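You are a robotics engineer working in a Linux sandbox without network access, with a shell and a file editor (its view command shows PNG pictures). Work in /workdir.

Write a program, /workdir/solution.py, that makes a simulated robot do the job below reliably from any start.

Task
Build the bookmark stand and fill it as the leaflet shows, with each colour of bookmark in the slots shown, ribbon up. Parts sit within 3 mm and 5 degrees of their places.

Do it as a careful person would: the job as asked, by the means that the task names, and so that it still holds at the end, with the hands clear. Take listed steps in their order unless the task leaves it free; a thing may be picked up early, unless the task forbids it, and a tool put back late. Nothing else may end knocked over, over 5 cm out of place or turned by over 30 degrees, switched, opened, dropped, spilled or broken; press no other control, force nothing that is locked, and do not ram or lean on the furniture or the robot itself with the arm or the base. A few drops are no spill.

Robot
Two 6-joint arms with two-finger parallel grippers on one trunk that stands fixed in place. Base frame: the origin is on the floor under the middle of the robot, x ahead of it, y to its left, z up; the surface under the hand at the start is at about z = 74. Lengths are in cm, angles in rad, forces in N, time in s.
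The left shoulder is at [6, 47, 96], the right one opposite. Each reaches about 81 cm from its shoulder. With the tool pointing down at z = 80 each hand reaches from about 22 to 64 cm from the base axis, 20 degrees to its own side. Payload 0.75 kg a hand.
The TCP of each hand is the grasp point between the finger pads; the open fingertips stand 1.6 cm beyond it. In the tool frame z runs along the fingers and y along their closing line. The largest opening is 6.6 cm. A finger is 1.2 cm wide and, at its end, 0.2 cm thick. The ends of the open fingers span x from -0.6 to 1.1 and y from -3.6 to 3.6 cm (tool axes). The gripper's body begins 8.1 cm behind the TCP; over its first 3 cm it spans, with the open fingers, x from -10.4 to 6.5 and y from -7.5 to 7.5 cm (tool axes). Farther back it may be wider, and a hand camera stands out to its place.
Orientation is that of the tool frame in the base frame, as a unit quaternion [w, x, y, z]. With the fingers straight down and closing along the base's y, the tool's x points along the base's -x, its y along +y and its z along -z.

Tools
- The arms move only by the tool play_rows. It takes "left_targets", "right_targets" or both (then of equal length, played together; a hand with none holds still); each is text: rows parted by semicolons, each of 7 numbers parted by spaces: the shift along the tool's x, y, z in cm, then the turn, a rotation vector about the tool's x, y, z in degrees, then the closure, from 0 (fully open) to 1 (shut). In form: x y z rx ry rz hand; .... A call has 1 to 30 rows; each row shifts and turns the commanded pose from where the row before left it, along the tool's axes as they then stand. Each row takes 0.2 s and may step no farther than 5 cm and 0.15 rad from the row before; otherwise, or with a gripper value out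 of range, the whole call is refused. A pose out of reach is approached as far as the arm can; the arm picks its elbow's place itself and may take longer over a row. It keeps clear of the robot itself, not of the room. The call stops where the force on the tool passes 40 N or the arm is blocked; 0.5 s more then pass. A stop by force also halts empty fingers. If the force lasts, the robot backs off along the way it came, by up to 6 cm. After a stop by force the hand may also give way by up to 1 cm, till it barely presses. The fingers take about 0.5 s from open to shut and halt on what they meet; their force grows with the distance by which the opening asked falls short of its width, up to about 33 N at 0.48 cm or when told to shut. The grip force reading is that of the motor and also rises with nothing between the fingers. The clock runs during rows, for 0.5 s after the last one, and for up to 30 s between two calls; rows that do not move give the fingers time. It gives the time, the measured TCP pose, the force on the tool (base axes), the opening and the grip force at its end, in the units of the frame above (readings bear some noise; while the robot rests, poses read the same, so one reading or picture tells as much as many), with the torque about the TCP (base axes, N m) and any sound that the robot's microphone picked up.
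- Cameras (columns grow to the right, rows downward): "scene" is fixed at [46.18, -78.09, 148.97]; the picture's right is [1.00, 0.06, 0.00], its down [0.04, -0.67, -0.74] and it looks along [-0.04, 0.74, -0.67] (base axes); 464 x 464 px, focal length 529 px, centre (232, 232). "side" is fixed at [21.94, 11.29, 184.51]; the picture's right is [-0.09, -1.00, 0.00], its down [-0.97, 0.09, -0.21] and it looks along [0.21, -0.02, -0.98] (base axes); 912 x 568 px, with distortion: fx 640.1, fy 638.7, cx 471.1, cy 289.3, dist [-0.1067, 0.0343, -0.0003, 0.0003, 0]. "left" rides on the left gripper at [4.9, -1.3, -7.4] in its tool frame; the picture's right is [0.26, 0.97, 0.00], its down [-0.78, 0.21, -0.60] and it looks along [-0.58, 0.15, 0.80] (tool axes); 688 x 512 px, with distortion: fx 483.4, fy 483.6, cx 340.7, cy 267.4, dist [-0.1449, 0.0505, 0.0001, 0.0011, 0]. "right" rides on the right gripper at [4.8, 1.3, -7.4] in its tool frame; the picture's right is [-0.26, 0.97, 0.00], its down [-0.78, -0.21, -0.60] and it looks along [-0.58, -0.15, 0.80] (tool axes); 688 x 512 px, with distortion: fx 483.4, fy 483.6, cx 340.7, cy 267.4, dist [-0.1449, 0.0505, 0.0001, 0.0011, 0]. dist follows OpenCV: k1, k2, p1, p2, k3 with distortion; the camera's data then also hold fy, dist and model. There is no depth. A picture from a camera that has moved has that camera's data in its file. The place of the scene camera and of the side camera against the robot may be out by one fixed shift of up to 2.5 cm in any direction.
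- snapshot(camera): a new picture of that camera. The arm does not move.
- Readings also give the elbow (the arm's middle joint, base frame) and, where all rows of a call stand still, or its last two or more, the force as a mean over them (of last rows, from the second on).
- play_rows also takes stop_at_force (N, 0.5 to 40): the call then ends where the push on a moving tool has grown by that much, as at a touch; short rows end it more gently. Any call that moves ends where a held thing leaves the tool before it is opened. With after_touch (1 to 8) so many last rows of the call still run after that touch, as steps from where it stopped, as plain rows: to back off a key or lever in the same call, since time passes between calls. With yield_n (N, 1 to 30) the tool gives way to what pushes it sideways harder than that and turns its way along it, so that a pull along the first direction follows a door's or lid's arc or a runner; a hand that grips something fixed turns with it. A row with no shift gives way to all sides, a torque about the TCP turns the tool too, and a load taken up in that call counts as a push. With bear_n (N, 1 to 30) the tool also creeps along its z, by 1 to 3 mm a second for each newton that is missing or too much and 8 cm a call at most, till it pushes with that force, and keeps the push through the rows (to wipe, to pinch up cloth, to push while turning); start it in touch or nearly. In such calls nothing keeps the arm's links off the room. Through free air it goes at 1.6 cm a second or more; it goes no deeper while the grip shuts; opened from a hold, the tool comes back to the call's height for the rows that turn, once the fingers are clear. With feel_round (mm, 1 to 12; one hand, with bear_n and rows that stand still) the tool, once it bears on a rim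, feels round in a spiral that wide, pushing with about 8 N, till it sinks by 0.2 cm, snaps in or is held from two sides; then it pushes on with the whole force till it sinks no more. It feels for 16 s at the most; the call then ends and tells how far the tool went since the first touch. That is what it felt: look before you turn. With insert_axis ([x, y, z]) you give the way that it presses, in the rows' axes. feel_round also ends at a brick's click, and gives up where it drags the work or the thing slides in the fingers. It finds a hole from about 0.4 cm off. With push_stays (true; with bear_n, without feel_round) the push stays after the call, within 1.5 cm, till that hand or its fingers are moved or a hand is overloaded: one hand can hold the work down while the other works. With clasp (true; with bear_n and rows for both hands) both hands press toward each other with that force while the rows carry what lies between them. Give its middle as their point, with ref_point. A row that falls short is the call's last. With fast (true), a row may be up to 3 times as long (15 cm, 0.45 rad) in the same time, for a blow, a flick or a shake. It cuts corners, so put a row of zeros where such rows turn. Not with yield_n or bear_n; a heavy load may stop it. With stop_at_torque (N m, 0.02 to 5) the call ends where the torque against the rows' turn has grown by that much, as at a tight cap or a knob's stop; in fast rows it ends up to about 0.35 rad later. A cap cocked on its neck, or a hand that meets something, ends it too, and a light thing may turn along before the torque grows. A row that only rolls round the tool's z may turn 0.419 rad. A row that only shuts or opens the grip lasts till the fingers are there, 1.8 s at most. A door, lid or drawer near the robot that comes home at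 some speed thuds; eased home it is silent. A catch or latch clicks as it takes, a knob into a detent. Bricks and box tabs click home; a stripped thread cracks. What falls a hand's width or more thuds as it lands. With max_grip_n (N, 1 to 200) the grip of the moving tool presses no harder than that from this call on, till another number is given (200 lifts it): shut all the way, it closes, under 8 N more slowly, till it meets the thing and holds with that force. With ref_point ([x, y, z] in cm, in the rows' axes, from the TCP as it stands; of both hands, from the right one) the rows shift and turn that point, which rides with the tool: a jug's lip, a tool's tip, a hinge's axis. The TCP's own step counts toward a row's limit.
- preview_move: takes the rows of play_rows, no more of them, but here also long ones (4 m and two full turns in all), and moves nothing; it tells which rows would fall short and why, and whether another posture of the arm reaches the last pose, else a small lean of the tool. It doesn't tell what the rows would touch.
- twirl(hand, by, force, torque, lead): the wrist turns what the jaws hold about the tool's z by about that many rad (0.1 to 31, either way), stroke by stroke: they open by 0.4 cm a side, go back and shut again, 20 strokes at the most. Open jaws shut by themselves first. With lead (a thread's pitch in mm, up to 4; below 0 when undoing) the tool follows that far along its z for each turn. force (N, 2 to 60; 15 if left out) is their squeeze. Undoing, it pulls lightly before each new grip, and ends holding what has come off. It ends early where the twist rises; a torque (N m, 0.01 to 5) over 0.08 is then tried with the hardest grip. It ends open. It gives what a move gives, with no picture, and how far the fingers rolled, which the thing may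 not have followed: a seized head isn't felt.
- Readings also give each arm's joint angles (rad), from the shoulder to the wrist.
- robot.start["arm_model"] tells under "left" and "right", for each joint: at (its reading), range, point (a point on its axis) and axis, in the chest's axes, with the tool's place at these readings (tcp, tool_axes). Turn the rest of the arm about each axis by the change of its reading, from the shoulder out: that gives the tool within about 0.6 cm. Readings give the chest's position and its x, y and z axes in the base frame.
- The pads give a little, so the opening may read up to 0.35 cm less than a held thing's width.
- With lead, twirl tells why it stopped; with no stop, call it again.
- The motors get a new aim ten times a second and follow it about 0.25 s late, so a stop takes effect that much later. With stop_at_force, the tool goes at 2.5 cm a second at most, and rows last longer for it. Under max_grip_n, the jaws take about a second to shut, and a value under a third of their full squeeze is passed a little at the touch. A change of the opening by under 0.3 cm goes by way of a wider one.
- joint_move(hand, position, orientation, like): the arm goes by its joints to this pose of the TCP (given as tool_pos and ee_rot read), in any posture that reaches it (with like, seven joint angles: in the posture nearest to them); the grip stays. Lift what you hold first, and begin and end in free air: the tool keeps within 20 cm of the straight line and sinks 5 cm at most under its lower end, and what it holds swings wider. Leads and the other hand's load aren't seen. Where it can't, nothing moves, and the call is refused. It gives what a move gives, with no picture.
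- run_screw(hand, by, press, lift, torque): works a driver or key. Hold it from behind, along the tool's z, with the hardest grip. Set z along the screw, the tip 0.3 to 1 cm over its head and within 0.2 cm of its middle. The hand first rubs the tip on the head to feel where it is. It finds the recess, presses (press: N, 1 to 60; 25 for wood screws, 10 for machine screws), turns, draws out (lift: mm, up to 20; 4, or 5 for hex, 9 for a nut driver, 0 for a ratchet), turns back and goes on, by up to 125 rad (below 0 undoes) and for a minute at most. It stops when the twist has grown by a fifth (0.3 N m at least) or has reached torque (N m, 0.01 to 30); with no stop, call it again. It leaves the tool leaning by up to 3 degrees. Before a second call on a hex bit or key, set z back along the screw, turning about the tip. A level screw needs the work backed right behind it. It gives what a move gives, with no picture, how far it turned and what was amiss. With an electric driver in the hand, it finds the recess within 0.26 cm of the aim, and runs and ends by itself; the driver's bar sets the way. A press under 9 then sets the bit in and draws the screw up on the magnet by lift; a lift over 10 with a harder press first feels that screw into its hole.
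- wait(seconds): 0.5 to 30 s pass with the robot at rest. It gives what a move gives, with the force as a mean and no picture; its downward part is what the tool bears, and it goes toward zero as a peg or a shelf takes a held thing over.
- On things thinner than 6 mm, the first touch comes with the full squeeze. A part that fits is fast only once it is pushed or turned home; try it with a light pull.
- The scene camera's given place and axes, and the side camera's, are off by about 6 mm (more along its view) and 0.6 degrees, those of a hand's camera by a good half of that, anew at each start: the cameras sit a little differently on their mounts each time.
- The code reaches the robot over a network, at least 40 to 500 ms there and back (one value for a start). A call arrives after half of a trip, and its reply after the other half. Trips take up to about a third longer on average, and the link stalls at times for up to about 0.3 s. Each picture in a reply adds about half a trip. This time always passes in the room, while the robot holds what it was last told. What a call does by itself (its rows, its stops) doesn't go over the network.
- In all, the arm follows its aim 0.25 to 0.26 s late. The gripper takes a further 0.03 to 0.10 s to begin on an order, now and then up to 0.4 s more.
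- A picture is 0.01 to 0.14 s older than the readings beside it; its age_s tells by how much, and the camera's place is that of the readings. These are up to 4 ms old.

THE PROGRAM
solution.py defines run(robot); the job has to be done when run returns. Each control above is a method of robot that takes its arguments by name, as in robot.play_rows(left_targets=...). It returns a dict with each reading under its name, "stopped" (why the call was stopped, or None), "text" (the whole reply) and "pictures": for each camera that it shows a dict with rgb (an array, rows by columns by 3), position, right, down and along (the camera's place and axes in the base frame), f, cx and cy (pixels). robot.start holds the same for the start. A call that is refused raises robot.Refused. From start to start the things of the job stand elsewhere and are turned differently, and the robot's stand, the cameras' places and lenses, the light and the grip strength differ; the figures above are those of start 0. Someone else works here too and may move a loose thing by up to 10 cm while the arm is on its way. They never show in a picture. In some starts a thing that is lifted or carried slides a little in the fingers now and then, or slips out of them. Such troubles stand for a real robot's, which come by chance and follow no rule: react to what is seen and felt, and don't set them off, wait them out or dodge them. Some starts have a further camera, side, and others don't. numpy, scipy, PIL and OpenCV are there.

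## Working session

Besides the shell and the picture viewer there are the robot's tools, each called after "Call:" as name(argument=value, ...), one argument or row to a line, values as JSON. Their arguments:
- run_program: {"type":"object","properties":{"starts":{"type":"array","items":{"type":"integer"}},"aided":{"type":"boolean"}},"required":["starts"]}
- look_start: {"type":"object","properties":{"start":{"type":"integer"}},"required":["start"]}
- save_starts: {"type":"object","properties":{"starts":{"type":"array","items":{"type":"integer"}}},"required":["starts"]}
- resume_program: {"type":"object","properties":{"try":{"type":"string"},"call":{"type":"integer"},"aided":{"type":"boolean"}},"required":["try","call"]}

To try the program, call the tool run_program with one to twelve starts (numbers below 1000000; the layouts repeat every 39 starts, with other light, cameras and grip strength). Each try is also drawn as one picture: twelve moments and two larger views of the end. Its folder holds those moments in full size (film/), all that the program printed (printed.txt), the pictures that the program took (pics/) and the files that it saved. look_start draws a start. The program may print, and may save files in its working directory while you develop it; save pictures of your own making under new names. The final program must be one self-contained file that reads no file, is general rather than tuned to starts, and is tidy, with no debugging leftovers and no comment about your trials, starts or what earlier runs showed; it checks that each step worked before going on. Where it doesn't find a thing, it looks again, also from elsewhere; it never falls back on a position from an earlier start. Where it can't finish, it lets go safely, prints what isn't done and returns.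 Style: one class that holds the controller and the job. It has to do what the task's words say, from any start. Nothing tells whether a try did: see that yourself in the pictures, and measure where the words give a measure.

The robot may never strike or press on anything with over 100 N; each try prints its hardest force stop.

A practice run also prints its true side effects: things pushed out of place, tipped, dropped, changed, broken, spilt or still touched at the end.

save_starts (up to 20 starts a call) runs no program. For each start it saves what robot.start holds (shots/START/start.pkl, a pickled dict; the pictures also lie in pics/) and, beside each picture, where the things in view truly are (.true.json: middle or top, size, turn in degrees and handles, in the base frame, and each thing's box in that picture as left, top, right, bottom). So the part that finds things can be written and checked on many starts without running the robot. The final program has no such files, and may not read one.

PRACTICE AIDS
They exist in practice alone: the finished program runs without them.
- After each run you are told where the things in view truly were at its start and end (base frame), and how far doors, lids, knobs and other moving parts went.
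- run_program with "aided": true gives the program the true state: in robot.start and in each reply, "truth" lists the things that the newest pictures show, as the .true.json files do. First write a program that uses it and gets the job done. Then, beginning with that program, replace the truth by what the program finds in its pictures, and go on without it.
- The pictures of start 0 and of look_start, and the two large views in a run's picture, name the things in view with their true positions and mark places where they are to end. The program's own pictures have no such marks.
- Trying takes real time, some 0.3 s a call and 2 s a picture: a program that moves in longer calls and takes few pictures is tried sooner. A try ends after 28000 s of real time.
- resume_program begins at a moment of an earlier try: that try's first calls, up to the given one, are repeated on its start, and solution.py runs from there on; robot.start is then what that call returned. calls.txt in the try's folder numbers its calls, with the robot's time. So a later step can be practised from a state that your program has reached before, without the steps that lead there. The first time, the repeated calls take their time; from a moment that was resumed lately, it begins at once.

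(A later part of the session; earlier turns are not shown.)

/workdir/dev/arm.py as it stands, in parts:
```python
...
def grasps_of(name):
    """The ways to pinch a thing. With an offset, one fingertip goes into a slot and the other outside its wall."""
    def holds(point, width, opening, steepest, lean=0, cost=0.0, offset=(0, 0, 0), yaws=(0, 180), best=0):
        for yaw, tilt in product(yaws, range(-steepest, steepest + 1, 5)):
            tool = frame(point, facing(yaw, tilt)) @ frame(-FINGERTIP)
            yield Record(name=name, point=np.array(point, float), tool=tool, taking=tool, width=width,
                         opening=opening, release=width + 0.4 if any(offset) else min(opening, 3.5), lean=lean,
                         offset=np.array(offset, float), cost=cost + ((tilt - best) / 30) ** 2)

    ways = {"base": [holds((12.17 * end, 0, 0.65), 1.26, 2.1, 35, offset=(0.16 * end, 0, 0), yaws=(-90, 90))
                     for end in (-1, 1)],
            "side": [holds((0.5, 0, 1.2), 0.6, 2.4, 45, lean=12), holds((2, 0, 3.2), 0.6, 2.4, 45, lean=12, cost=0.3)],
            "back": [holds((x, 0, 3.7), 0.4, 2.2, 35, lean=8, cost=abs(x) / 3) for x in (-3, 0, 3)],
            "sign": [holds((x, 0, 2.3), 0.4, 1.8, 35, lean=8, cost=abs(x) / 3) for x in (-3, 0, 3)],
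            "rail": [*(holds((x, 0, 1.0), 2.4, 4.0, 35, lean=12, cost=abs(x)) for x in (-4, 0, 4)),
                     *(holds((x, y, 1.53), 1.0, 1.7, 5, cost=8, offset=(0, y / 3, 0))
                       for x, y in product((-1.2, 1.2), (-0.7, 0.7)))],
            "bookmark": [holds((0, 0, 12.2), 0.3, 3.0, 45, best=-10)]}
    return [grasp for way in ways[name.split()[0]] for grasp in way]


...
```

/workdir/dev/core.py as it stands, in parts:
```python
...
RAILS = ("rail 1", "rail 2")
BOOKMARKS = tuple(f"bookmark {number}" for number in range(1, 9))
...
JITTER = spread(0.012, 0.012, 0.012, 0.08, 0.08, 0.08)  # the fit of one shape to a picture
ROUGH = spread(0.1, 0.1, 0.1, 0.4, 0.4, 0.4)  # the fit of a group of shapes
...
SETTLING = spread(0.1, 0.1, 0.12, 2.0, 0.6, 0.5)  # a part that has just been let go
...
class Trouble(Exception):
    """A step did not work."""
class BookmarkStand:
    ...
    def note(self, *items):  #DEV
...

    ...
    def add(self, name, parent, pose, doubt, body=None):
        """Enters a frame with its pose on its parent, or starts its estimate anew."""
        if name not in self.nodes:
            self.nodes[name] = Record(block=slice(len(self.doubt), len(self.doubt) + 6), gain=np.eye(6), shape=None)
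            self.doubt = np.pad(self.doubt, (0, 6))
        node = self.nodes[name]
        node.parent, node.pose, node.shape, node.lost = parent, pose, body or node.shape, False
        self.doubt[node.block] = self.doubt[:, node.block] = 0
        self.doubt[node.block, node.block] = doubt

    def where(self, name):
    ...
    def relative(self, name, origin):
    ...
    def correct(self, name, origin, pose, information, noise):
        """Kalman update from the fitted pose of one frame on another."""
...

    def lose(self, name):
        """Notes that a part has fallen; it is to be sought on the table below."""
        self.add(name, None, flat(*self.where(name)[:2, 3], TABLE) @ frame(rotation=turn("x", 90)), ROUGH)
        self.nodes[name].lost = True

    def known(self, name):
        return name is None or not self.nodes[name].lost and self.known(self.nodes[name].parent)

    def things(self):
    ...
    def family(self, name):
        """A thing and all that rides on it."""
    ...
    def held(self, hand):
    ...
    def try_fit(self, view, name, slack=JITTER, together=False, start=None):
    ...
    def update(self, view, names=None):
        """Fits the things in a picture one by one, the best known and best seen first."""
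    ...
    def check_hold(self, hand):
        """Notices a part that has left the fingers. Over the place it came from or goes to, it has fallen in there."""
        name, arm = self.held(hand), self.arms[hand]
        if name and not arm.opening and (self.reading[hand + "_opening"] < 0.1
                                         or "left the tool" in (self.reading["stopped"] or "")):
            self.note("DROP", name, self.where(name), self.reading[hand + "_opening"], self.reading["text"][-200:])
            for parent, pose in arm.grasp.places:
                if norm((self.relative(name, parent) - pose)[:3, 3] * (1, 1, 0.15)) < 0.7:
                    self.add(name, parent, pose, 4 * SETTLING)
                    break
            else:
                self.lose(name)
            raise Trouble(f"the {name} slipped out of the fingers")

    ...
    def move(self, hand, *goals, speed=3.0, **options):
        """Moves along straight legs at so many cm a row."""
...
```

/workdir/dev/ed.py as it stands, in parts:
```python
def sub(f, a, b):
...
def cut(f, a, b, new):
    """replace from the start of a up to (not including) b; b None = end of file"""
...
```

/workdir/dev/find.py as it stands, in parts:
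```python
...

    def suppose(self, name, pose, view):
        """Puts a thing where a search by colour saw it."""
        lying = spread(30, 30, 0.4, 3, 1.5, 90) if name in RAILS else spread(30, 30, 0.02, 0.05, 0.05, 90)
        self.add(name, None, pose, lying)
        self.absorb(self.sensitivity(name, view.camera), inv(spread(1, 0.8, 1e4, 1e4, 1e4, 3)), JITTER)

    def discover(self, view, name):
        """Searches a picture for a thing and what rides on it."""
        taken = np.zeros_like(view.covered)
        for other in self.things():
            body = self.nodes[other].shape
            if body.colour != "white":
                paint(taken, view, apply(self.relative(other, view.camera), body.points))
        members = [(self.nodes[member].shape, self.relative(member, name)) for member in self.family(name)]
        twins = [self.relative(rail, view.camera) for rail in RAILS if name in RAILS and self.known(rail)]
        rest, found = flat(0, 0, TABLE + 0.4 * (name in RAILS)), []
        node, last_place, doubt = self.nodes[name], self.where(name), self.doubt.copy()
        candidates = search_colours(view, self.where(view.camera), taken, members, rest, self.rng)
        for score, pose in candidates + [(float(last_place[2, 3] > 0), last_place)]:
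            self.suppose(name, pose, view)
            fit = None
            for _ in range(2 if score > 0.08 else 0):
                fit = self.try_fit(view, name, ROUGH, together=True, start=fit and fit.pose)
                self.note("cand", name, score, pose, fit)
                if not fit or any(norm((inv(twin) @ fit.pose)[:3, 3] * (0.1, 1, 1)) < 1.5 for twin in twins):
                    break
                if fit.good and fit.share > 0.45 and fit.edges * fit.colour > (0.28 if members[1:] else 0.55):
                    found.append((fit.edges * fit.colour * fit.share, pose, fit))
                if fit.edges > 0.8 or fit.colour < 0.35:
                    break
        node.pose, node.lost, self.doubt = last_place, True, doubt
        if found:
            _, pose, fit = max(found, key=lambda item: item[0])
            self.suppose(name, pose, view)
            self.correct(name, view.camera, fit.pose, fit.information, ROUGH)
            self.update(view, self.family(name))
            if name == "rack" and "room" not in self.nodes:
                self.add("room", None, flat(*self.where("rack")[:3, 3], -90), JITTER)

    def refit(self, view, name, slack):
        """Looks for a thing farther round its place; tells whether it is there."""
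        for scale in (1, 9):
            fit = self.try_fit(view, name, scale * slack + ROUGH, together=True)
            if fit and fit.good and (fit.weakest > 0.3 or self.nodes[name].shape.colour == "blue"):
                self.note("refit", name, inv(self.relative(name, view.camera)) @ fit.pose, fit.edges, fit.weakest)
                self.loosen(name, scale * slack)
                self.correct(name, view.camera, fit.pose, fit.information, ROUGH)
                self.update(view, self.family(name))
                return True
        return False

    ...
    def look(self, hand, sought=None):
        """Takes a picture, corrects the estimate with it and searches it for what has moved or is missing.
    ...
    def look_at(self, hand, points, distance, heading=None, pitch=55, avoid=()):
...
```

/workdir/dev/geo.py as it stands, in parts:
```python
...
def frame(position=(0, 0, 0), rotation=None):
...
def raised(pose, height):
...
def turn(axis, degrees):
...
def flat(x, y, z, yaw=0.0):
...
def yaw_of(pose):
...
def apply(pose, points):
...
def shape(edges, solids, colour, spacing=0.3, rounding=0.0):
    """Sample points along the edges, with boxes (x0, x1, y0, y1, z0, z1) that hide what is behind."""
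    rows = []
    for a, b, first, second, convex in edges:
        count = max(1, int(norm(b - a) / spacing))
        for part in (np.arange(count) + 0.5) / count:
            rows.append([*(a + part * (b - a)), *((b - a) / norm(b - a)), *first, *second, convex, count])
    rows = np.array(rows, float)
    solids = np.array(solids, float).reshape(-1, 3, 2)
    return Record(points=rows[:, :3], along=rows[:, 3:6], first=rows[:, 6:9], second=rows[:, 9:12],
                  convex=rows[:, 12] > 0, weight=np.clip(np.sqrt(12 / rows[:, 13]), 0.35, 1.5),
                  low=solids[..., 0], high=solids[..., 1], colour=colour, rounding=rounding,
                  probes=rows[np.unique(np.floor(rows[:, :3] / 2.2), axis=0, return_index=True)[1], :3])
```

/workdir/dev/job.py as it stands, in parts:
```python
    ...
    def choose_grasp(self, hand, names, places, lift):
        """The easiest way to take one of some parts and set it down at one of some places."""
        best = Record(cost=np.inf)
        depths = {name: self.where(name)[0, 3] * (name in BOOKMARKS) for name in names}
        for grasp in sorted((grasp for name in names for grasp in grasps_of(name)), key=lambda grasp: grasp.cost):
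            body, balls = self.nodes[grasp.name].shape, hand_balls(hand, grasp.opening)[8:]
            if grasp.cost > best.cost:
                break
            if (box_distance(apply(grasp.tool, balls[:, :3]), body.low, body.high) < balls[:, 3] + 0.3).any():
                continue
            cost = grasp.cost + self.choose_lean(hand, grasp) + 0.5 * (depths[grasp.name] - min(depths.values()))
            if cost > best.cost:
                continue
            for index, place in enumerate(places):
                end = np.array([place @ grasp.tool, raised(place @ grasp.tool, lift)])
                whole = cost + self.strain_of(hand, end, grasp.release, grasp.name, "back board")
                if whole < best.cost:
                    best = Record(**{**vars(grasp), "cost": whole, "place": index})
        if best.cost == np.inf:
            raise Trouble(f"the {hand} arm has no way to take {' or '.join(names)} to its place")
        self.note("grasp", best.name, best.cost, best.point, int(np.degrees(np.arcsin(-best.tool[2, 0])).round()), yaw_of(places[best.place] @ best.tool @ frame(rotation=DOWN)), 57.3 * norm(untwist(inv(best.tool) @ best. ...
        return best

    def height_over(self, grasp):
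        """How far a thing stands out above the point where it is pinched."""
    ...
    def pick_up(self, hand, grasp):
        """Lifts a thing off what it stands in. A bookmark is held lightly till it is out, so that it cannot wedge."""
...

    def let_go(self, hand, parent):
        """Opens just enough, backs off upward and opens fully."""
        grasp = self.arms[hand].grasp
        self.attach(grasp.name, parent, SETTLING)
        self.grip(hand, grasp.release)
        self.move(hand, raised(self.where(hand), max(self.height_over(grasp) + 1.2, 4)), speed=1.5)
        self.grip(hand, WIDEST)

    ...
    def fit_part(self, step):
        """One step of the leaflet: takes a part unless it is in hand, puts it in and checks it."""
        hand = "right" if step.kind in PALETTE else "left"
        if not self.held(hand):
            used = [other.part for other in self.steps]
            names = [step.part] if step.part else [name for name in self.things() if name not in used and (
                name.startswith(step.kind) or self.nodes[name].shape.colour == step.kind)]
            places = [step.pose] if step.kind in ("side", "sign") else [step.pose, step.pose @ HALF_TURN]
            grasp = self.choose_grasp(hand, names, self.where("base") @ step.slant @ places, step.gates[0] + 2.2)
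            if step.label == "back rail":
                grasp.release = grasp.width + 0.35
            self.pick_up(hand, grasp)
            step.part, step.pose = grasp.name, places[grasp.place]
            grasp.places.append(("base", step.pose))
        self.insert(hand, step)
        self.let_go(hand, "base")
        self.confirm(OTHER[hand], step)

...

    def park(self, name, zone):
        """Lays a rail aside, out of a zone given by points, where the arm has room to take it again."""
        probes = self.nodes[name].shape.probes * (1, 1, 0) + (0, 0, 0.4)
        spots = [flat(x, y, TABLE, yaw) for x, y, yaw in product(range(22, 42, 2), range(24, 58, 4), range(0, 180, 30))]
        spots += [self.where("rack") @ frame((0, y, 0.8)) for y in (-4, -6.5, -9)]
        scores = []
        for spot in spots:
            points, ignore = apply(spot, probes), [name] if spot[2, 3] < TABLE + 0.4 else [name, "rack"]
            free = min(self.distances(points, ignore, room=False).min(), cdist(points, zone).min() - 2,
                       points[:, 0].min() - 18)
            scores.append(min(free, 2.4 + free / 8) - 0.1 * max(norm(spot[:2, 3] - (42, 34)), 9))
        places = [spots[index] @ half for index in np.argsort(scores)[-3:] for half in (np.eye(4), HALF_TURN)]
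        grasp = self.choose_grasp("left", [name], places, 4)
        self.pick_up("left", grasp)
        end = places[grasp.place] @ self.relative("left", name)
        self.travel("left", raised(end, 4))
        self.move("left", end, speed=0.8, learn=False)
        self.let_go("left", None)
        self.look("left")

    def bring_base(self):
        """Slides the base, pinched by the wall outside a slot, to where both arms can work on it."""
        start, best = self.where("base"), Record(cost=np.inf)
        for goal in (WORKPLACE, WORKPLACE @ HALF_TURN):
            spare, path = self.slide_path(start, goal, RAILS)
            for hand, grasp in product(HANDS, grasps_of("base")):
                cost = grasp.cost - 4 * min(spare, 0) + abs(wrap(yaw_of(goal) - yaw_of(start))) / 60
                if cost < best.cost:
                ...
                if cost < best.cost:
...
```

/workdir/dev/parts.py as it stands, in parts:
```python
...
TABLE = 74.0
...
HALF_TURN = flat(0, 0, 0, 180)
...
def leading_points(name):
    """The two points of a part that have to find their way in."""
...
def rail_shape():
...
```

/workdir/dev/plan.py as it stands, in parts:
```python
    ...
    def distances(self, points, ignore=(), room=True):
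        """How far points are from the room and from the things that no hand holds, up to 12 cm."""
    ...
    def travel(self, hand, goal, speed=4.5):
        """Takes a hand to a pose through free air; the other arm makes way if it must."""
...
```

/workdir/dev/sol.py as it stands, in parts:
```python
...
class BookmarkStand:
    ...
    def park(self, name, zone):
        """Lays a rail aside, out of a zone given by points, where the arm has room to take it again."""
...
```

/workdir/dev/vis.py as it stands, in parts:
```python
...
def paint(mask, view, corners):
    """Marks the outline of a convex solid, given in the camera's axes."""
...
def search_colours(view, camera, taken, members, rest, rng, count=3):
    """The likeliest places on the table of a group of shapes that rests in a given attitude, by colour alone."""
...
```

```bash
cd /workdir/runs; grep -H "DROP" */log.txt | cut -c1-200
```

```text
014_start4/log.txt:188|371| DROP back board [  25.38   14.93   80.79   20.94   -6.05 -109.96] 0.0 1, -0.01, 96.01]
015_start13/log.txt:105|181| DROP rail 2 [33.3   4.03 85.14  0.5  -0.1  90.94] 0.0 st position: [0.02, -0.0, 95.99]
015_start5/log.txt:128|260| DROP rail 1 [49.85 27.7  78.38  1.4   0.4  89.91] 0.0 3]
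024_start19/log.txt:139|237| DROP rail 1 [46.09 37.59 78.43  0.26 -0.35 89.02] 0.0 est position: [0.02, 0.02, 96.01]
024_start19/log.txt:157|273| DROP rail 1 [ 39.19  28.04  90.97   2.73  -0.19 124.53] 0.0 st position: [0.02, 0.02, 96.01]
024_start20/log.txt:125|218| DROP rail 1 [32.63  9.78 92.19 -1.23 -0.52 58.64] 0.0 st position: [0.0, -0.01, 95.99]
030_start81/log.txt:141|259| DROP rail 2 [ 50.32  27.32  78.27   0.63  -1.08 -89.77] 0.0 22]
031_start25/log.txt:173|291| DROP rail 2 [ 36.25  20.42  89.27  -0.79   6.12 -89.71] 0.0 chest axes: [[1.0, -0.0001, -0.0001], [0.0001, 1.0, -0.0001], [0.0001, 0.0001, 1.0]]
031_start32/log.txt:84|149| DROP side 2 [ 64.06  20.46  81.76   9.04  -8.15 -89.14] 0.0 st position: [-0.0, -0.01, 96.01]
031_start32/log.txt:179|304| DROP rail 2 [ 45.14  27.69  78.36  -8.76   9.33 -89.67] 0.0 st position: [-0.0, -0.01, 96.01]
031_start88/log.txt:185|322| DROP rail 2 [ 44.5   28.26  78.39  -8.97   9.07 -88.46] 0.0 hest position: [-0.01, 0.0, 96.0]
```

```bash
cd /workdir/dev; for a in "031_25 291" "031_32 149" "031_32 304" "031_88 322" "030_81 259" "014_4 371"; do set -- $a; echo "== $a"; ./lg $1 | grep -n "DROP" | head -0; ./lg $1 -B7 -A3 "DROP" | awk -v n=$2 '{print}' | cut -c1-170 | head -0; d=$(ls -d /workdir/runs/${1/_/_start}); grep -v " SEE \| cand " $d/log.txt | awk -F'|' -v n=$2 '$2>=n-12 && $2<=n+1' | tr -s ' ' | cut -c1-190; sed -n "$(($2-2)),$(($2+1))p" $d/calls.txt | cut -c1-200; done
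```

```text
== 031_25 291
169|283| at grasp [ 0.06 0.03 -0.02 -0.01 0.11 -0.41]
170|284| width 2.32 [ 0.07 -0.08 0.08 0.22 0.13 -0.42]
173|291| TEXT ['heard: thud', 'stopped in row 13 (left hand): the held thing left the tool; the commanded pose is now the measured one']
173|291| DROP rail 2 [ 36.25 20.42 89.27 -0.79 6.12 -89.71] 0.0 chest axes: [[1.0, -0.0001, -0.0001], [0.0001, 1.0, -0.0001], [0.0001, 0.0001, 1.0]]
173|291| TROUBLE the rail 2 slipped out of the fingers
== 031_32 149
80|144| at grasp [ 0.06 0.06 -0.14 -0.14 0.07 -0.07]
81|145| width 0.56 [ 0.06 -0.01 -0.19 0.14 0.14 -0.22]
84|149| TEXT ['stopped in row 3 (left hand): the held thing left the tool; the commanded pose is now the measured one']
84|149| DROP side 2 [ 64.06 20.46 81.76 9.04 -8.15 -89.14] 0.0 st position: [-0.0, -0.01, 96.01]
84|149| TROUBLE the side 2 slipped out of the fingers
147 249.5 s play_rows
148 250.7 s play_rows
149 252.8 s play_rows
150 254.0 s play_rows
== 031_32 304
177|300| at grasp [ 0.04 -0.12 -0.03 -0.02 0.16 0.02]
178|301| width 2.32 [ 0.01 -0.07 -0.04 -0.07 0.14 0.03]
179|304| TEXT ['stopped in row 7 (left hand): the held thing left the tool; the commanded pose is now the measured one']
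179|304| DROP rail 2 [ 45.14 27.69 78.36 -8.76 9.33 -89.67] 0.0 st position: [-0.0, -0.01, 96.01]
179|304| TROUBLE the rail 2 slipped out of the fingers
302 495.0 s snapshot
303 496.6 s play_rows
304 498.7 s play_rows
305 499.9 s play_rows
== 031_88 322
183|319| at grasp [-0. -0.07 -0.01 0. 0.07 0.09]
184|320| width 2.31 [ 0.04 -0.05 -0.01 0.01 0.06 0.15]
185|322| TEXT ['stopped in row 7 (left hand): the held thing left the tool; the commanded pose is now the measured one']
185|322| DROP rail 2 [ 44.5 28.26 78.39 -8.97 9.07 -88.46] 0.0 hest position: [-0.01, 0.0, 96.0]
185|322| TROUBLE the rail 2 slipped out of the fingers
320 550.7 s play_rows
321 551.9 s play_rows
322 552.1 s snapshot
323 559.2 s play_rows
== 030_81 259
139|256| at grasp [-0.02 0.02 -0.01 0.01 -0.28 -0.15]
140|257| width 2.33 [-0.02 0.02 -0.01 0.01 -0.28 -0.15]
141|259| DROP rail 2 [ 50.32 27.32 78.27 0.63 -1.08 -89.77] 0.0 22]
141|259| TROUBLE the rail 2 slipped out of the fingers
== 014_4 371
185|360| TEXT ['stops so far: 1']
186|364| TEXT ['stops so far: 1']
187|368| TEXT ['stops so far: 2', 'stopped in row 16 (left hand): the arm was blocked; the commanded pose is now the measured one']
188|371| TEXT ['stops so far: 2', 'stopped in row 12 (left hand): the held thing left the tool; the commanded pose is now the measured one']
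188|371| DROP back board [ 25.38 14.93 80.79 20.94 -6.05 -109.96] 0.0 1, -0.01, 96.01]
188|371| TROUBLE the back board slipped out of the fingers
189|372| TEXT ['stops so far: 2']
369 718.5 s snapshot
370 722.2 s play_rows
371 722.2 s snapshot
372 726.5 s play_rows
```

```bash
cd /workdir/dev; cat exp10.py; for s in 25 31 32 80 81 82 88; do echo "== $s"; ./lg 031_$s -A6 "grasp rail" | grep "grasp rail\|in hand\|DROP\|width" | cut -c1-110; done; ./lg 031_32 "grasp side"; ./lg 030_81 "grasp rail"
```

```text
def _lean(s, hand, grasp):
    if grasp.name in RAILS and grasp.lean and s.steps[3].done:
        least = np.inf
        for lean in (-12, 12):
            tool = frame(grasp.point, turn("x", lean)) @ frame(-grasp.point) @ grasp.tool
            start = s.upright(grasp.name) @ tool
            cost = s.strain_of(hand, np.array([start, raised(start, 4)]), grasp.opening, grasp.name)
            if cost < least: least, grasp.taking = cost, tool
        if least < 9: return least
    return BookmarkStand.choose_lean(s, hand, grasp)
Dev.choose_lean = _lean
== 25
14 grasp rail 2 .0 [0. 0. 1.] 0 90.0 .0
21 width 2.32 [.14 -.09 .03 .32 .22 -.06]
38 width 1.22 [.06 .01 -.08 -.08 .3 -.01]
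121 grasp rail 1 .0 [0. 0. 1.] 0 -88.332 .0
129 width 2.32 [-.06 .14 -.02 -.1 -0. -.09]
137 in hand [-.03 .03 0. .62 .07 -.01]
155 grasp rail 2 .45 [0. 0. 1.] 0 91.953 12.001
162 grasp rail 2 .45 [0. 0. 1.] 0 -88.054 12.001
170 width 2.32 [.07 -.08 .08 .22 .13 -.42]
173 DROP rail 2 [36.25 20.42 89.27 -.79 6.12 -89.71] .0 chest axes: [[1.0, -.0001, -.0001], [.0001, 1.0, -.000
== 31
12 grasp rail 2 .0 [0. 0. 1.] 0 .0 .0
19 width 2.3 [.12 .07 .05 -.14 .5 -.17]
42 width 1.22 [-.03 .07 .09 .03 0. -.06]
128 grasp rail 1 .0 [0. 0. 1.] 0 -88.732 .0
135 width 2.3 [-.07 -.14 .13 .26 .02 .14]
142 in hand [-.02 0. .17 .3 -.25 .1]
194 grasp rail 2 .45 [0. 0. 1.] 0 91.568 12.001
201 width 2.34 [.05 .12 -.02 -.27 -.07 .04]
209 in hand [.14 -.01 .33 -1.41 -.16 -.16]
== 32
10 grasp rail 1 .0 [0. 0. 1.] 0 90.0 .0
17 width 2.32 [.01 .06 .15 -.11 -.11 -.54]
41 width 1.22 [-.01 -.05 .13 -.3 -.01 -.26]
140 grasp rail 1 .0 [0. 0. 1.] 0 -92.493 .0
148 width 2.32 [-.04 .08 .02 -.08 .13 -.29]
156 in hand [-.03 .01 -.27 .05 .13 .01]
171 grasp rail 2 .45 [0. 0. 1.] 0 -92.575 12.001
178 width 2.32 [.01 -.07 -.04 -.07 .14 .03]
179 DROP rail 2 [45.14 27.69 78.36 -8.76 9.33 -89.67] .0 st position: [-.0, -.01, 96.01]
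181 grasp rail 2 .45 [0. 0. 1.] 0 -92.584 12.001
189 width 2.34 [-.07 -.04 .12 .15 .11 -.04]
195 in hand [-.12 .05 .39 .3 -.01 .19]
== 80
14 grasp rail 2 .439 [0. 0. 1.] -15 -.0 .0
21 width 2.33 [.11 -.04 -.11 .08 .18 .18]
39 width 1.24 [.1 -.01 .08 -.03 .08 .38]
124 grasp rail 2 .0 [0. 0. 1.] 0 -90.388 .0
131 width 2.33 [.04 .01 .01 -.13 .1 .53]
138 in hand [-.03 .02 .07 .71 -.31 .62]
154 grasp rail 1 .45 [0. 0. 1.] 0 -90.462 12.001
162 width 2.51 [.1 .03 .06 -.02 .34 .06]
169 in hand [.23 .04 -.06 1.19 -.56 .04]
== 81
12 grasp rail 2 .0 [0. 0. 1.] 0 90.0 .0
19 width 2.33 [-.03 -.02 .04 .06 -0. -.12]
36 width 1.22 [-.07 0. .07 -.28 .08 .21]
120 grasp rail 2 .0 [0. 0. 1.] 0 -92.249 .0
127 width 2.33 [-.01 .06 .01 -.13 -.06 -.88]
134 in hand [.07 .02 0. .1 -.36 -.35]
150 grasp rail 1 .45 [0. 0. 1.] 0 -92.189 12.001
158 width 2.52 [.1 .01 -0. .07 .46 .15]
165 in hand [.05 .02 -.26 .31 -.14 .12]
== 82
12 grasp rail 2 .0 [0. 0. 1.] 0 60.0 .0
19 width 2.3 [-.1 -.07 -.01 -.01 .06 .07]
41 width 1.22 [.04 -.15 .16 .22 .4 -.03]
130 grasp rail 1 .0 [0. 0. 1.] 0 -93.089 .0
137 width 2.3 [.03 -.17 -.09 .22 .02 -.32]
145 in hand [.21 0. -.16 -.33 .1 -.13]
159 grasp rail 2 .45 [0. 0. 1.] 0 -93.218 12.001
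167 width 2.52 [.02 .05 0. -0. -.02 .01]
175 in hand [.2 .06 -.15 1.88 .09 .05]
== 88
10 grasp rail 1 .0 [0. 0. 1.] 0 90.0 .0
17 width 2.31 [-.07 .03 -.07 -.08 -.09 .18]
26 grasp rail 2 .0 [0. 0. 1.] 0 -88.723 .0
35 width 2.31 [.08 -.02 -.06 .14 .32 .11]
54 width 1.23 [.05 .03 .09 .01 .18 -.22]
141 grasp rail 1 .0 [0. 0. 1.] 0 -91.674 .0
151 width 2.31 [.06 -.15 -.03 .16 .29 .25]
159 in hand [-.11 .01 .1 .39 -.11 .09]
177 grasp rail 2 .45 [0. 0. 1.] 0 -91.737 12.001
184 width 2.31 [.04 -.05 -.01 .01 .06 .15]
185 DROP rail 2 [44.5 28.26 78.39 -8.97 9.07 -88.46] .0 hest position: [-.01, .0, 96.0]
187 grasp rail 2 .45 [0. 0. 1.] 0 88.308 12.001
195 width 2.34 [.11 -.07 .13 .21 .19 .14]
203 in hand [.07 -.02 .4 -2.5 -.2 .06]
49 grasp side 1 .759 [.5 0. 1.2] 20 -2.448 .0
76 grasp side 2 1.865 [.5 0. 1.2] 15 -2.272 12.001
87 grasp side 2 1.813 [.5 0. 1.2] 15 -2.266 12.001
12 grasp rail 2 .0 [0. 0. 1.] 0 90.0 .0
123 grasp rail 2 .0 [0. 0. 1.] 0 -92.286 .0
132 grasp rail 2 .335 [0. 0. 1.] 0 -92.287 .0
143 grasp rail 1 .0 [0. 0. 1.] 0 -92.282 .0
175 grasp rail 2 .45 [0. 0. 1.] 0 -92.332 .0
```

```bash
cd /workdir/runs; cat 027*/log.txt 029*/log.txt 030*/log.txt 031*/log.txt | grep "| grasp " | sed 's/.*grasp //' | awk '{k=$1; l=$NF; printf "%s %d\n", k, l+0.5}' | sort | uniq -c; cat 027*/log.txt 029*/log.txt 030*/log.txt 031*/log.txt | grep "| grasp side" | sed 's/.*\[//' | tr -s ' ' | awk '{print $1,$3}' | sort | uniq -c
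```

```text
     36 back 0
    274 bookmark 0
     99 rail 0
     10 rail 12
     48 side 0
     13 side 12
      7 side 4
      5 side 8
     34 sign 0
     73 0.5 1.2]
```

```bash
cd /workdir/dev
sed -n 262,283p vis.py; sed -n 1,22p hook.py | cut -c1-220; cat ed.py; cat dry.py | cut -c1-200; grep -n "choose_grasp\|grasps_of" *.py | grep -v "^sol.py" | cut -c1-140
```

```text
        rotations, shifts = turn("z", spots[:, 2:]).transpose(0, 2, 1), (spots * (1, 1, 0))[:, None]
        own, *riders, around = (look_up(image, points @ rotations + shifts).mean(1) for image, points in layers)
        riders = np.mean(riders or [own], 0)
        return 0.15 * (own + riders) + 0.7 * np.minimum(own, riders) + around

    spots = rng.uniform((18, -60, -180), (68, 65, 180), (40000, 3))
    anchors = rng.choice(patches[0][1], len(spots))
    anchors = np.einsum("nij,nj->ni", turn("z", spots[:, 2:]), anchors) + spots * (1, 1, 0)
    lure = 1e-6 + np.maximum(look_up(layers[0][0], anchors), 0).astype(float)
    spots = spots[rng.choice(len(spots), 2000, p=lure / lure.sum())] + rng.normal(size=(2000, 3)) * (1, 1, 10)
    marks = score(spots)
    found = []
    for _ in range(count):
        best = spots[np.argmax(marks)]
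        for step in (3, 2, 1.2, 0.6, 0.3):
            draws = np.vstack([best, best + step * rng.normal(size=(120, 3)) * (1, 1, 3)])
            scores = score(draws)
            best = draws[np.argmax(scores)]
        found.append((scores.max(), flat(best[0], best[1], 0, best[2]) @ rest))
        for spot in (best, spots[np.argmax(marks)]):
            marks[(norm(spots[:, :2] - spot[:2], axis=1) < 3) & (np.abs(wrap(spots[:, 2] - spot[2])) < 25)] = -np.inf
    return sorted(found, key=lambda item: -item[0])
#---
import pickle as _pk, time as _time, traceback as _tb, copy as _copy, os as _os
np.set_printoptions(linewidth=220, suppress=True, precision=2, legacy='1.25')
_TN = {'rack': ('wood parts board', 1.9), 'holder': ('bookmark holder', 1.6), 'base': ('stand base', .7), 'side': ('stepped side', 2.3),
       'rail': ('slotted rail', 1.1), 'sign': ('pink sign', 2), 'back': ('back board', 2.8), 'bookmark': (' bookmark', 7.7)}
_DEG = np.array([1, 1, 1, 57.3, 57.3, 57.3])
class Tap:
    def __init__(s, robot):
        s.r = robot; s.start = robot.start; s.Refused = robot.Refused; s.n = 0; s.truth = robot.start.get('truth'); s.f = open('log.txt', 'w', buffering=1); s.clock = 0; s.t0 = _time.time()
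    def log(s, *a): print('%d|%.0f|' % (s.n, s.clock), *a, file=s.f)
    def snapshot(s, camera):
        r = s.r.snapshot(camera=camera); s.n += 1; s.pic = r['pictures'][camera]; s.truth = r.get('truth'); return r
    def __getattr__(s, k):
        def call(**kw):
            r = getattr(s.r, k)(**kw); s.n += 1; s.clock = r.get('clock', s.clock)
            extra = [l for l in r['text'].split('\n') if not l.startswith(('left_', 'right_', 'chest', 'clock', 'left joints', 'right joints'))]
            if extra or r.get('stopped'): s.log('TEXT', extra or r.get('stopped'))
            return r
        return call
class Dev(BookmarkStand):
    def __init__(s, robot):
        s.depth = 0; _os.makedirs('st', exist_ok=True); super().__init__(Tap(robot))
def sub(f, a, b):
    f='/workdir/dev/'+f; s=open(f).read(); assert s.count(a)==1, (f,s.count(a),a); open(f,'w').write(s.replace(a,b))
def cut(f, a, b, new):
    """replace from the start of a up to (not including) b; b None = end of file"""
    f='/workdir/dev/'+f; s=open(f).read(); i=s.index(a); j=len(s) if b is None else s.index(b,i+1); open(f,'w').write(s[:i]+new+s[j:])
"""kinematic dry run of the planner on all layouts (no pictures)"""
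from show import *
import pickle,sys,time,traceback
from sol import *
np.set_printoptions(linewidth=200,suppress=True,precision=1,legacy='1.25')
import sol,os
if os.environ.get('W'): x,y,w=map(float,os.environ['W'].split(','));sol.WORKPLACE=flat(x,y,74,w)
L=pickle.load(open('/workdir/dev/layouts.pkl','rb'))
class Dry(BookmarkStand):
    def note(s,*a):
        if a[0]=='grasp': s.out.append('%s:%d,%.0f/%d/%.1f'%(a[1].replace('bookmark ','b').replace('side ','s').replace('rail ','r').replace('back board','bb')+('*' if a[3][1] else ''),a[4],a[6],a[5],
        if a[0]=='slide': s.out.append('%s c%.1f sp%.1f'%(a[1][0],*a[2:]))
        if a[0]=='TROUBLE': s.out.append('TROUBLE '+a[1])
        if a[0]=='DONE' and a[1]: s.out.append('UNDONE %d'%len(a[1]))
        if a[0]=='nudge': s.out.append('n%d'%a[-1]);t=s.steps[a[-1]+6];s.add(t.part,'base',t.pose,SEATED)
        if a[0]=='STEP' and a[1]=='tidy_bookmarks':
            for t in s.steps[6:]: s.add(t.part,'base',t.pose@frame(rotation=turn('x',np.random.choice([-4.7,-2,2,4.7]))),SEATED)
    def came_along(s,*a): return False
    def settle(s,*a): return True
    def look(s,hand,sought=None): return Record(fits={})
    def sees(s,*a): return True
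    def sort_bookmarks(s): pass
    def renew_command(s,h): pass
    def snap(s,h): return None
    def calibrate_camera(s,*a): return True
    def follow(s,hand,poses,**k):
        m=s.reach(hand,np.array(poses)).min()
        if m<-.03: s.out.append('REACH%.2f'%m)
        s.rows+=len(poses);s.set_angles(hand,poses[-1]);return True
    def grip(s,hand,o,**k): s.reading[hand+'_opening']=max(o,s.g.width);return max(o,s.g.width)
    def reach_for(s,h,g): s.g=g;super().reach_for(h,g)
    def route(s,h,g,n=200):
        r=super().route(h,g,n)
        if r[0]<-.3 and n==200: s.out.append('route%s%.1f/%.1f%s'%(h[0],r[0],s.clearance(h,r[1]).min(),'H'*bool(s.held(h))))
        return r
    def viewpoint(s,*a):
        r=super().viewpoint(*a)
        if r is None: s.out.append('NOVIEW')
        elif os.environ.get('VW') and s.held(OTHER[a[0]]):
            e=apply(inv(s.where('base'))@r@s.nodes[a[0]+' camera'].pose,(0,0,0))-apply(inv(s.where('base')),a[1][:2].mean(0));eye=(r@s.nodes[a[0]+' camera'].pose)[:3,3]
            hid=sum(hidden((eye-p)[None],[(s.nodes[n].shape,frame(-p)@s.where(n)) for n in s.things() if s.nodes[n].parent not in HANDS])[0] for p in a[1])
            s.out.append('<a%.0f p%.0f h%d>'%(np.degrees(np.arctan2(abs(e[0]),-e[1])),np.degrees(np.arcsin(e[2]/norm(e))),hid))
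        return r
sol.print=lambda *a:None
for k in map(int,sys.argv[1:]):
    st=pickle.load(open(f'/workdir/shots/{k}/start.pkl','rb'));s=Dry(Fake(st));s.out=[];s.rows=0;r=0;t=time.time()
    for c,T in L[k]:
        if c=='orange': r+=1
        n={'pine':'base','orange':'rail %d'%r,'rack':'rack','holder':'holder'}.get(c)
        if n: s.add(n,None,T,ROUGH)
    s.add('room',None,s.where('rack'),JITTER)
    for n in BOOKMARKS: s.nodes[n].shape.colour=min(L[k],key=lambda x:norm((x[1]-s.where(n))[:3,3]))[0]
    try: s.work()
    except Trouble as e: s.out.append('TROUBLE '+str(e))
    print(k,'%.0fs %d'%(time.time()-t,s.rows),*s.out,flush=True)
arm.py:78:def grasps_of(name):
b5.py:9:for g in grasps_of('base'):
exp5.py:6:        g = min((g for g in grasps_of(name) if g.offset.any() and g.tilt == 0), key=lambda g: s.choose_lean(h, g))
exp7.py:7:                g = [g for g in grasps_of(name) if g.tilt == -25 and (s.where(name) @ g.tool)[1, 0] > 0][0]
job.py:51:    def choose_grasp(self, hand, names, places, lift):
job.py:55:        for grasp in sorted((grasp for name in names for grasp in grasps_of(name)), key=lambda grasp: grasp.cost):
job.py:301:            grasp = self.choose_grasp(hand, names, self.where("base") @ step.slant @ places, step.gates[0] + 2.2)
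job.py:409:        grasp = self.choose_grasp("left", [name], places, 4)
job.py:422:            for hand, grasp in product(HANDS, grasps_of("base")):
keep_015.py:323:def grasps_of(name):
keep_015.py:1256:    def choose_grasp(self, hand, names, places, lift):
keep_015.py:1259:        for grasp in sorted((grasp for name in names for grasp in grasps_of(name)), key=lambda grasp: grasp.cost):
keep_015.py:1423:        grasp = self.choose_grasp(hand, names, [self.where("base") @ place for place in places], step.gates[0] + 2.2)
keep_015.py:1463:        grasp = self.choose_grasp("left", [name], places, 4)
keep_015.py:1476:            for hand, grasp in product(HANDS, grasps_of("base")):
keep_final_027.py:327:def grasps_of(name):
keep_final_027.py:1305:    def choose_grasp(self, hand, names, places, lift):
keep_final_027.py:1309:        for grasp in sorted((grasp for name in names for grasp in grasps_of(name)), key=lambda grasp: grasp.cost):
keep_final_027.py:1530:            grasp = self.choose_grasp(hand, names, self.where("base") @ step.slant @ places, step.gates[0] + 2.2)
keep_final_027.py:1636:        grasp = self.choose_grasp("left", [name], places, 4)
keep_final_027.py:1649:            for hand, grasp in product(HANDS, grasps_of("base")):
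keep_final_029.py:329:def grasps_of(name):
keep_final_029.py:1312:    def choose_grasp(self, hand, names, places, lift):
keep_final_029.py:1316:        for grasp in sorted((grasp for name in names for grasp in grasps_of(name)), key=lambda grasp: grasp.cost):
keep_final_029.py:1539:            grasp = self.choose_grasp(hand, names, self.where("base") @ step.slant @ places, step.gates[0] + 2.2)
keep_final_029.py:1644:        grasp = self.choose_grasp("left", [name], places, 4)
keep_final_029.py:1657:            for hand, grasp in product(HANDS, grasps_of("base")):
keep_final_030.py:326:def grasps_of(name):
keep_final_030.py:1324:    def choose_grasp(self, hand, names, places, lift):
keep_final_030.py:1328:        for grasp in sorted((grasp for name in names for grasp in grasps_of(name)), key=lambda grasp: grasp.cost):
keep_final_030.py:1556:            grasp = self.choose_grasp(hand, names, self.where("base") @ step.slant @ places, step.gates[0] + 2.2)
keep_final_030.py:1662:        grasp = self.choose_grasp("left", [name], places, 4)
keep_final_030.py:1675:            for hand, grasp in product(HANDS, grasps_of("base")):
mc.py:27:            try: s.choose_grasp('left',[n],s.where('base')@step.slant@[step.pose,step.pose@HALF_TURN],step.gates[0]+2.2)
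```

```bash
cd /workdir/dev; python3 build.py final; cp ../solution.py keep_final_031.py; mkdir -p bak031; cp geo.py parts.py arm.py vis.py core.py plan.py find.py job.py hook.py bak031/
cat > e1.py <<'E'
from ed import *
sub('geo.py','''                  probes=rows[np.unique(np.floor(rows[:, :3] / 2.2), axis=0, return_index=True)[1], :3])
''','''                  probes=rows[np.unique(np.floor(rows[:, :3] / 2.2), axis=0, return_index=True)[1], :3], roll=0)


def tipped(body, degrees):
    """The pose that rolls a shape about its x axis and rests it on the origin."""
    points = body.points @ turn("x", degrees).T
    low, high = points.min(0), points.max(0)
    return frame((0, -(low[1] + high[1]) / 2, -low[2]), turn("x", degrees))


def rolled(body, degrees):
    """A shape as it lies after rolling over by right angles."""
    pose = tipped(body, degrees)
    corners = apply(pose, [body.low, body.high])
    directions = {key: getattr(body, key) @ pose[:3, :3].T for key in ("along", "first", "second")}
    return Record(**{**vars(body), **directions, "points": apply(pose, body.points), "roll": degrees,
                     "probes": apply(pose, body.probes), "low": corners.min(0), "high": corners.max(0)})
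''')
sub('arm.py','''            "rail": [*(holds((x, 0, 1.0), 2.4, 4.0, 35, lean=12, cost=abs(x)) for x in (-4, 0, 4)),
''','''            "rail": [*(holds((x, 0, z), 2.4, 4.0, 35, lean=12, cost=abs(x) + z)
                       for x, z in product((-4, 0, 4), (0.55, 1.0))),
''')
sub('core.py','''            self.nodes[name] = Record(block=slice(len(self.doubt), len(self.doubt) + 6), gain=np.eye(6), shape=None)
''','''            block = slice(len(self.doubt), len(self.doubt) + 6)
            self.nodes[name] = Record(block=block, gain=np.eye(6), shape=None, fallen=False)
''')
cut('core.py','    def lose(','    def known(','''    def lose(self, name):
        """Notes that a part has fallen; it is to be sought on the table below."""
        node, pose = self.nodes[name], self.where(name)
        self.add(name, None, flat(*pose[:2, 3], TABLE, yaw_of(pose)) @ tipped(node.shape, 90 * (name not in RAILS)), ROUGH)
        node.lost = node.fallen = True

''')
sub('core.py','''                    self.add(name, parent, pose, 4 * SETTLING)
''','''                    self.add(name, parent, pose, 4 * SETTLING)
                    self.nodes[name].fallen = parent is None
''')
cut('find.py','    def discover(','    def refit(','''    def discover(self, view, name):
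        """Searches a picture for a thing and what rides on it. A rail that has fallen may lie on any face."""
        taken = np.zeros_like(view.covered)
        for other in self.things():
            body = self.nodes[other].shape
            if body.colour != "white":
                paint(taken, view, apply(self.relative(other, view.camera), body.points))
        members = [(self.nodes[member].shape, self.relative(member, name)) for member in self.family(name)]
        twins = [self.relative(rail, view.camera) for rail in RAILS if name in RAILS and self.known(rail)]
        rest, found = flat(0, 0, TABLE + 0.4 * (name in RAILS)), []
        node, last_place, doubt = self.nodes[name], self.where(name), self.doubt.copy()
        bodies = ([rolled(rail_shape(), roll) for roll in (0, 90, 180, -90)] if name in RAILS and node.fallen
                  else [node.shape])
        candidates = search_colours(view, self.where(view.camera), taken, members, rest, self.rng)
        for (score, pose), body in product(candidates + [(float(last_place[2, 3] > 0), last_place)], bodies):
            self.suppose(name, pose, body, view)
            fit = None
            for _ in range(2 if score > 0.08 else 0):
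                fit = self.try_fit(view, name, ROUGH, together=True, start=fit and fit.pose)
                self.note("cand", name + "/%d" % body.roll, score, pose, fit)
                if not fit or any(norm((inv(twin) @ fit.pose)[:3, 3] * (0.1, 1, 1)) < 1.5 for twin in twins):
                    break
                if fit.good and fit.share > 0.45 and fit.edges * fit.colour > (0.28 if members[1:] else 0.55):
                    found.append((fit.edges * fit.colour * fit.share, pose, body, fit))
                if fit.edges > 0.8 or fit.colour < 0.35:
                    break
        node.pose, node.lost, self.doubt = last_place, True, doubt
        if found:
            _, pose, body, fit = max(found, key=lambda item: item[0])
            self.suppose(name, pose, body, view)
            self.correct(name, view.camera, fit.pose, fit.information, ROUGH)
            self.update(view, self.family(name))
            if name == "rack" and "room" not in self.nodes:
                self.add("room", None, flat(*self.where("rack")[:3, 3], -90), JITTER)

''')
sub('find.py','def suppose(self, name, pose, view):','def suppose(self, name, pose, body, view):')
sub('find.py','self.add(name, None, pose, lying)','self.add(name, None, pose, lying, body)')
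sub('job.py','''    def choose_grasp(self, hand, names, places, lift):
        """The easiest way to take one of some parts and set it down at one of some places."""
        best = Record(cost=np.inf)
        depths = {name: self.where(name)[0, 3] * (name in BOOKMARKS) for name in names}
        for grasp in sorted((grasp for name in names for grasp in grasps_of(name)), key=lambda grasp: grasp.cost):
''','''    def choose_grasp(self, hand, grasps, places, lift):
        """The easiest of some ways to take a part and set it down at one of some places."""
        best = Record(cost=np.inf)
        depths = {grasp.name: self.where(grasp.name)[0, 3] * (grasp.name in BOOKMARKS) for grasp in grasps}
        for grasp in sorted(grasps, key=lambda grasp: grasp.cost):
''')
sub('job.py',"{' or '.join(names)} to its place","{' or '.join(depths)} to its place")
sub('job.py','''    def let_go(self, hand, parent):
        """Opens just enough, backs off upward and opens fully."""
''','''    def let_go(self, hand, parent, way=(0, 0, 1)):
        """Opens just enough, backs off and opens fully."""
''')
sub('job.py','''        self.move(hand, raised(self.where(hand), max(self.height_over(grasp) + 1.2, 4)), speed=1.5)
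''','''        self.move(hand, frame(np.multiply(way, max(self.height_over(grasp) + 1.2, 4))) @ self.where(hand), speed=1.5)
''')
cut('job.py','''        if not self.held(hand):
            used =''','            self.pick_up(hand, grasp)','''        if not self.held(hand):
            self.right_rails()
            used = [other.part for other in self.steps]
            names = [step.part] if step.part else [name for name in self.things() if name not in used and (
                name.startswith(step.kind) or self.nodes[name].shape.colour == step.kind)]
            cramped = step.label == "back rail"
            grasps = [grasp for name in names for grasp in grasps_of(name) if grasp.point[2] >= 1 or not cramped]
            places = [step.pose] if step.kind in ("side", "sign") else [step.pose, step.pose @ HALF_TURN]
            grasp = self.choose_grasp(hand, grasps, self.where("base") @ step.slant @ places, step.gates[0] + 2.2)
            if cramped:
                grasp.release = grasp.width + 0.35
''')
cut('job.py','    def park(','    def bring_base(','''    def park(self, name, zone, roll=0):
        """Lays a rail aside, out of a zone given by points. Rolled far enough, it tips onto its next face."""
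        body = self.nodes[name].shape
        probes = body.probes * (1, 1, 0) + (0, 0, 0.4)
        spots = [flat(x, y, TABLE, yaw) for x, y, yaw in product(range(22, 42, 2), range(24, 58, 4), range(0, 180, 30))]
        spots += [self.where("rack") @ frame((0, y, 0.8)) for y in (-4, -6.5, -9)]
        scores = []
        for spot in spots:
            points, ignore = apply(spot, probes), [name] if spot[2, 3] < TABLE + 0.4 else [name, "rack"]
            free = min(self.distances(points, ignore, room=False).min(), cdist(points, zone).min() - 2,
                       points[:, 0].min() - 18)
            scores.append(min(free, 2.4 + free / 8) - 0.1 * max(norm(spot[:2, 3] - (42, 34)), 9))
        places = [spots[index] @ half @ tipped(body, roll)
                  for index in np.argsort(scores)[::-1][:20 if roll else 3] for half in (np.eye(4), HALF_TURN)]
        grasps = [grasp for grasp in grasps_of(name) if not (roll and grasp.offset.any())]
        grasp = self.choose_grasp("left", grasps, places, 4)
        self.pick_up("left", grasp)
        end = places[grasp.place] @ self.relative("left", name)
        self.travel("left", raised(end, 4))
        self.move("left", end, speed=0.8, learn=False)
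        self.let_go("left", None, places[grasp.place][:3, 2])
        if roll:
            self.lose(name)
        self.look("left")

    def right_rails(self):
        """Has a close look at each rail that has fallen, and rolls it over until its slots are on top."""
        for name, _ in product(RAILS, range(4)):
            node = self.nodes[name]
            if node.fallen:
                node.lost = True
                self.look_at("left", apply(self.where(name), leading_points(name) + (0, 0, 3)), 32)
                if node.lost:
                    raise Trouble(f"the {name} is not where it fell")
                self.note("roll", name, node.shape.roll, self.where(name))
                node.fallen = node.shape.roll != 0
                if node.fallen:
                    stand = apply(self.where("base"), self.nodes["base"].shape.probes)
                    self.park(name, stand, -52 * np.sign(node.shape.roll))
        if any(self.nodes[name].fallen for name in RAILS):
            raise Trouble("a rail does not come upright")

''')
sub('job.py','''        start, best = self.where("base"), Record(cost=np.inf)
''','''        self.right_rails()
        start, best = self.where("base"), Record(cost=np.inf)
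''')
sub('mc.py',"s.choose_grasp('left',[n],","s.choose_grasp('left',grasps_of(n),")
E
python3 e1.py; python3 build.py; cat rep.py | cut -c1-220; cat mc.py | cut -c1-200
```

```text
from show import *
import pickle,glob,sys,os
np.set_printoptions(linewidth=200,suppress=True,precision=2,legacy='1.25')
_st=pickle.load(open('/workdir/shots/0/start.pkl','rb'));_s0=BookmarkStand(Fake(_st))
class Rep(BookmarkStand):
    loud=True
    def note(s,*a):
        if not s.loud: return
        if a[0]=='cand': f=a[4];a=(a[0],a[1],'%.2f'%a[2],a[3][:2,3],'%.0f'%yaw_of(a[3]),f and 'e%.2f c%.2f sh%.2f su%.1f'%(f.edges,f.colour,f.share,f.surprise))
        print(*a)
def rundir(r): return sorted(glob.glob('/workdir/runs/%s'%(r if '_' in r else '*_start'+r).replace('_s','_s').replace('_start','_').replace('_','_start')))[-1]
def nums(r): return [int(f[-8:-4]) for f in sorted(glob.glob(rundir(r)+'/st/*.pkl'))]
def restore(s,d):
    vars(s).update(d)
    for n,v in s.nodes.items():
        if v.shape: v.shape=Record(**{**vars(_s0.nodes[n].shape),'colour':v.shape})
def load(r,n):
    hand,d,p,truth=pickle.load(open(rundir(r)+'/st/%04d.pkl'%n,'rb'));p['rgb']=cv2.imdecode(p['rgb'],1)
    s=Rep.__new__(Rep);restore(s,pickle.loads(d));s.robot=Fake(_st);s.robot.pics[hand]=p;s.truth=truth
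    return s,hand,p
def fits(v): return '; '.join('%s%s %.2f/%.2f/%.0f'%('' if f.good else '!',n.replace('bookmark ','bm'),f.edges,f.colour,f.amount) for n,f in v.fits.items())
if __name__=='__main__':
    ims=[];k=float(os.environ.get('K',.8));Rep.loud=bool(os.environ.get('V'))
    for a in sys.argv[1:]:
        if ':' in a: r,a=a.split(':')
        n=min(nums(r),key=lambda m:abs(m-int(a)));s,hand,p=load(r,n)
        v=s.snap(hand) if os.environ.get('PRIOR') else s.look(hand)
        if Rep.loud: print(n,hand,fits(v))
        im=p['rgb'][::-1,::-1].copy() if os.environ.get('RAW') else overlay(s,v,p['rgb'],max(1,k));cv2.putText(im,'%s:%d %s'%(r,n,hand[0]),(5,22),0,.7,(0,255,255),2);ims.append(im)
    save(grid(ims,min(len(ims),int(os.environ.get('C',2)))),k=min(1,k))
def moves(r):
    f=open(rundir(r)+'/moves.pkl','rb');out=[]
    while 1:
        try: out.append(pickle.load(f))
        except EOFError: return out
"""how often is a thing that was moved by <=10 cm out of reach?"""
import sys
args=sys.argv[1:];sys.argv=sys.argv[:1]
from dry import *
rng=np.random.default_rng(1)
for k in map(int,args):
    st=pickle.load(open(f'/workdir/shots/{k}/start.pkl','rb'));s=Dry(Fake(st));s.out=[];s.rows=0;r=0
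    for c,T in L[k]:
        if c=='orange': r+=1
        n={'pine':'base','orange':'rail %d'%r,'rack':'rack','holder':'holder'}.get(c)
        if n: s.add(n,None,T,ROUGH)
    s.add('room',None,s.where('rack'),JITTER)
    first={n:s.where(n) for n in RAILS}
    s.bring_base()
    step=s.steps[3];out=[]
    for n in RAILS:
        T=s.where(n);bad=[];tot=0
        for i in range(200):
            if tot>=14: break
            a=rng.uniform(0,6.28);d=rng.uniform(5,10);P=frame((d*np.cos(a),d*np.sin(a),0))@T
            P=flat(*P[:2,3],TABLE,yaw_of(P))
            pts=apply(P,s.nodes[n].shape.probes*(1,1,0)+(0,0,.4))
            if s.distances(pts,[n,'rack'],room=True).min()<.3: continue
            if s.distances(pts,[n],room=False).min()<.1: P=raised(P,.8)
            if s.distances(pts+(0,0,1.2),[n],room=False).min()<.3: continue
            tot+=1;s.add(n,None,P,ROUGH)
            try: s.choose_grasp('left',grasps_of(n),s.where('base')@step.slant@[step.pose,step.pose@HALF_TURN],step.gates[0]+2.2)
            except Trouble: bad.append('%.0f,%.0f'%tuple(P[:2,3]))
        s.add(n,None,T,ROUGH)
        out.append('%s%.0f,%.0f,%.0f: %d/%d %s'%('P '*int(norm(T-first[n])>1),*T[:2,3],yaw_of(T)%180,len(bad),tot,' '.join(bad)))
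    print(k,' | '.join(out),flush=True)
```

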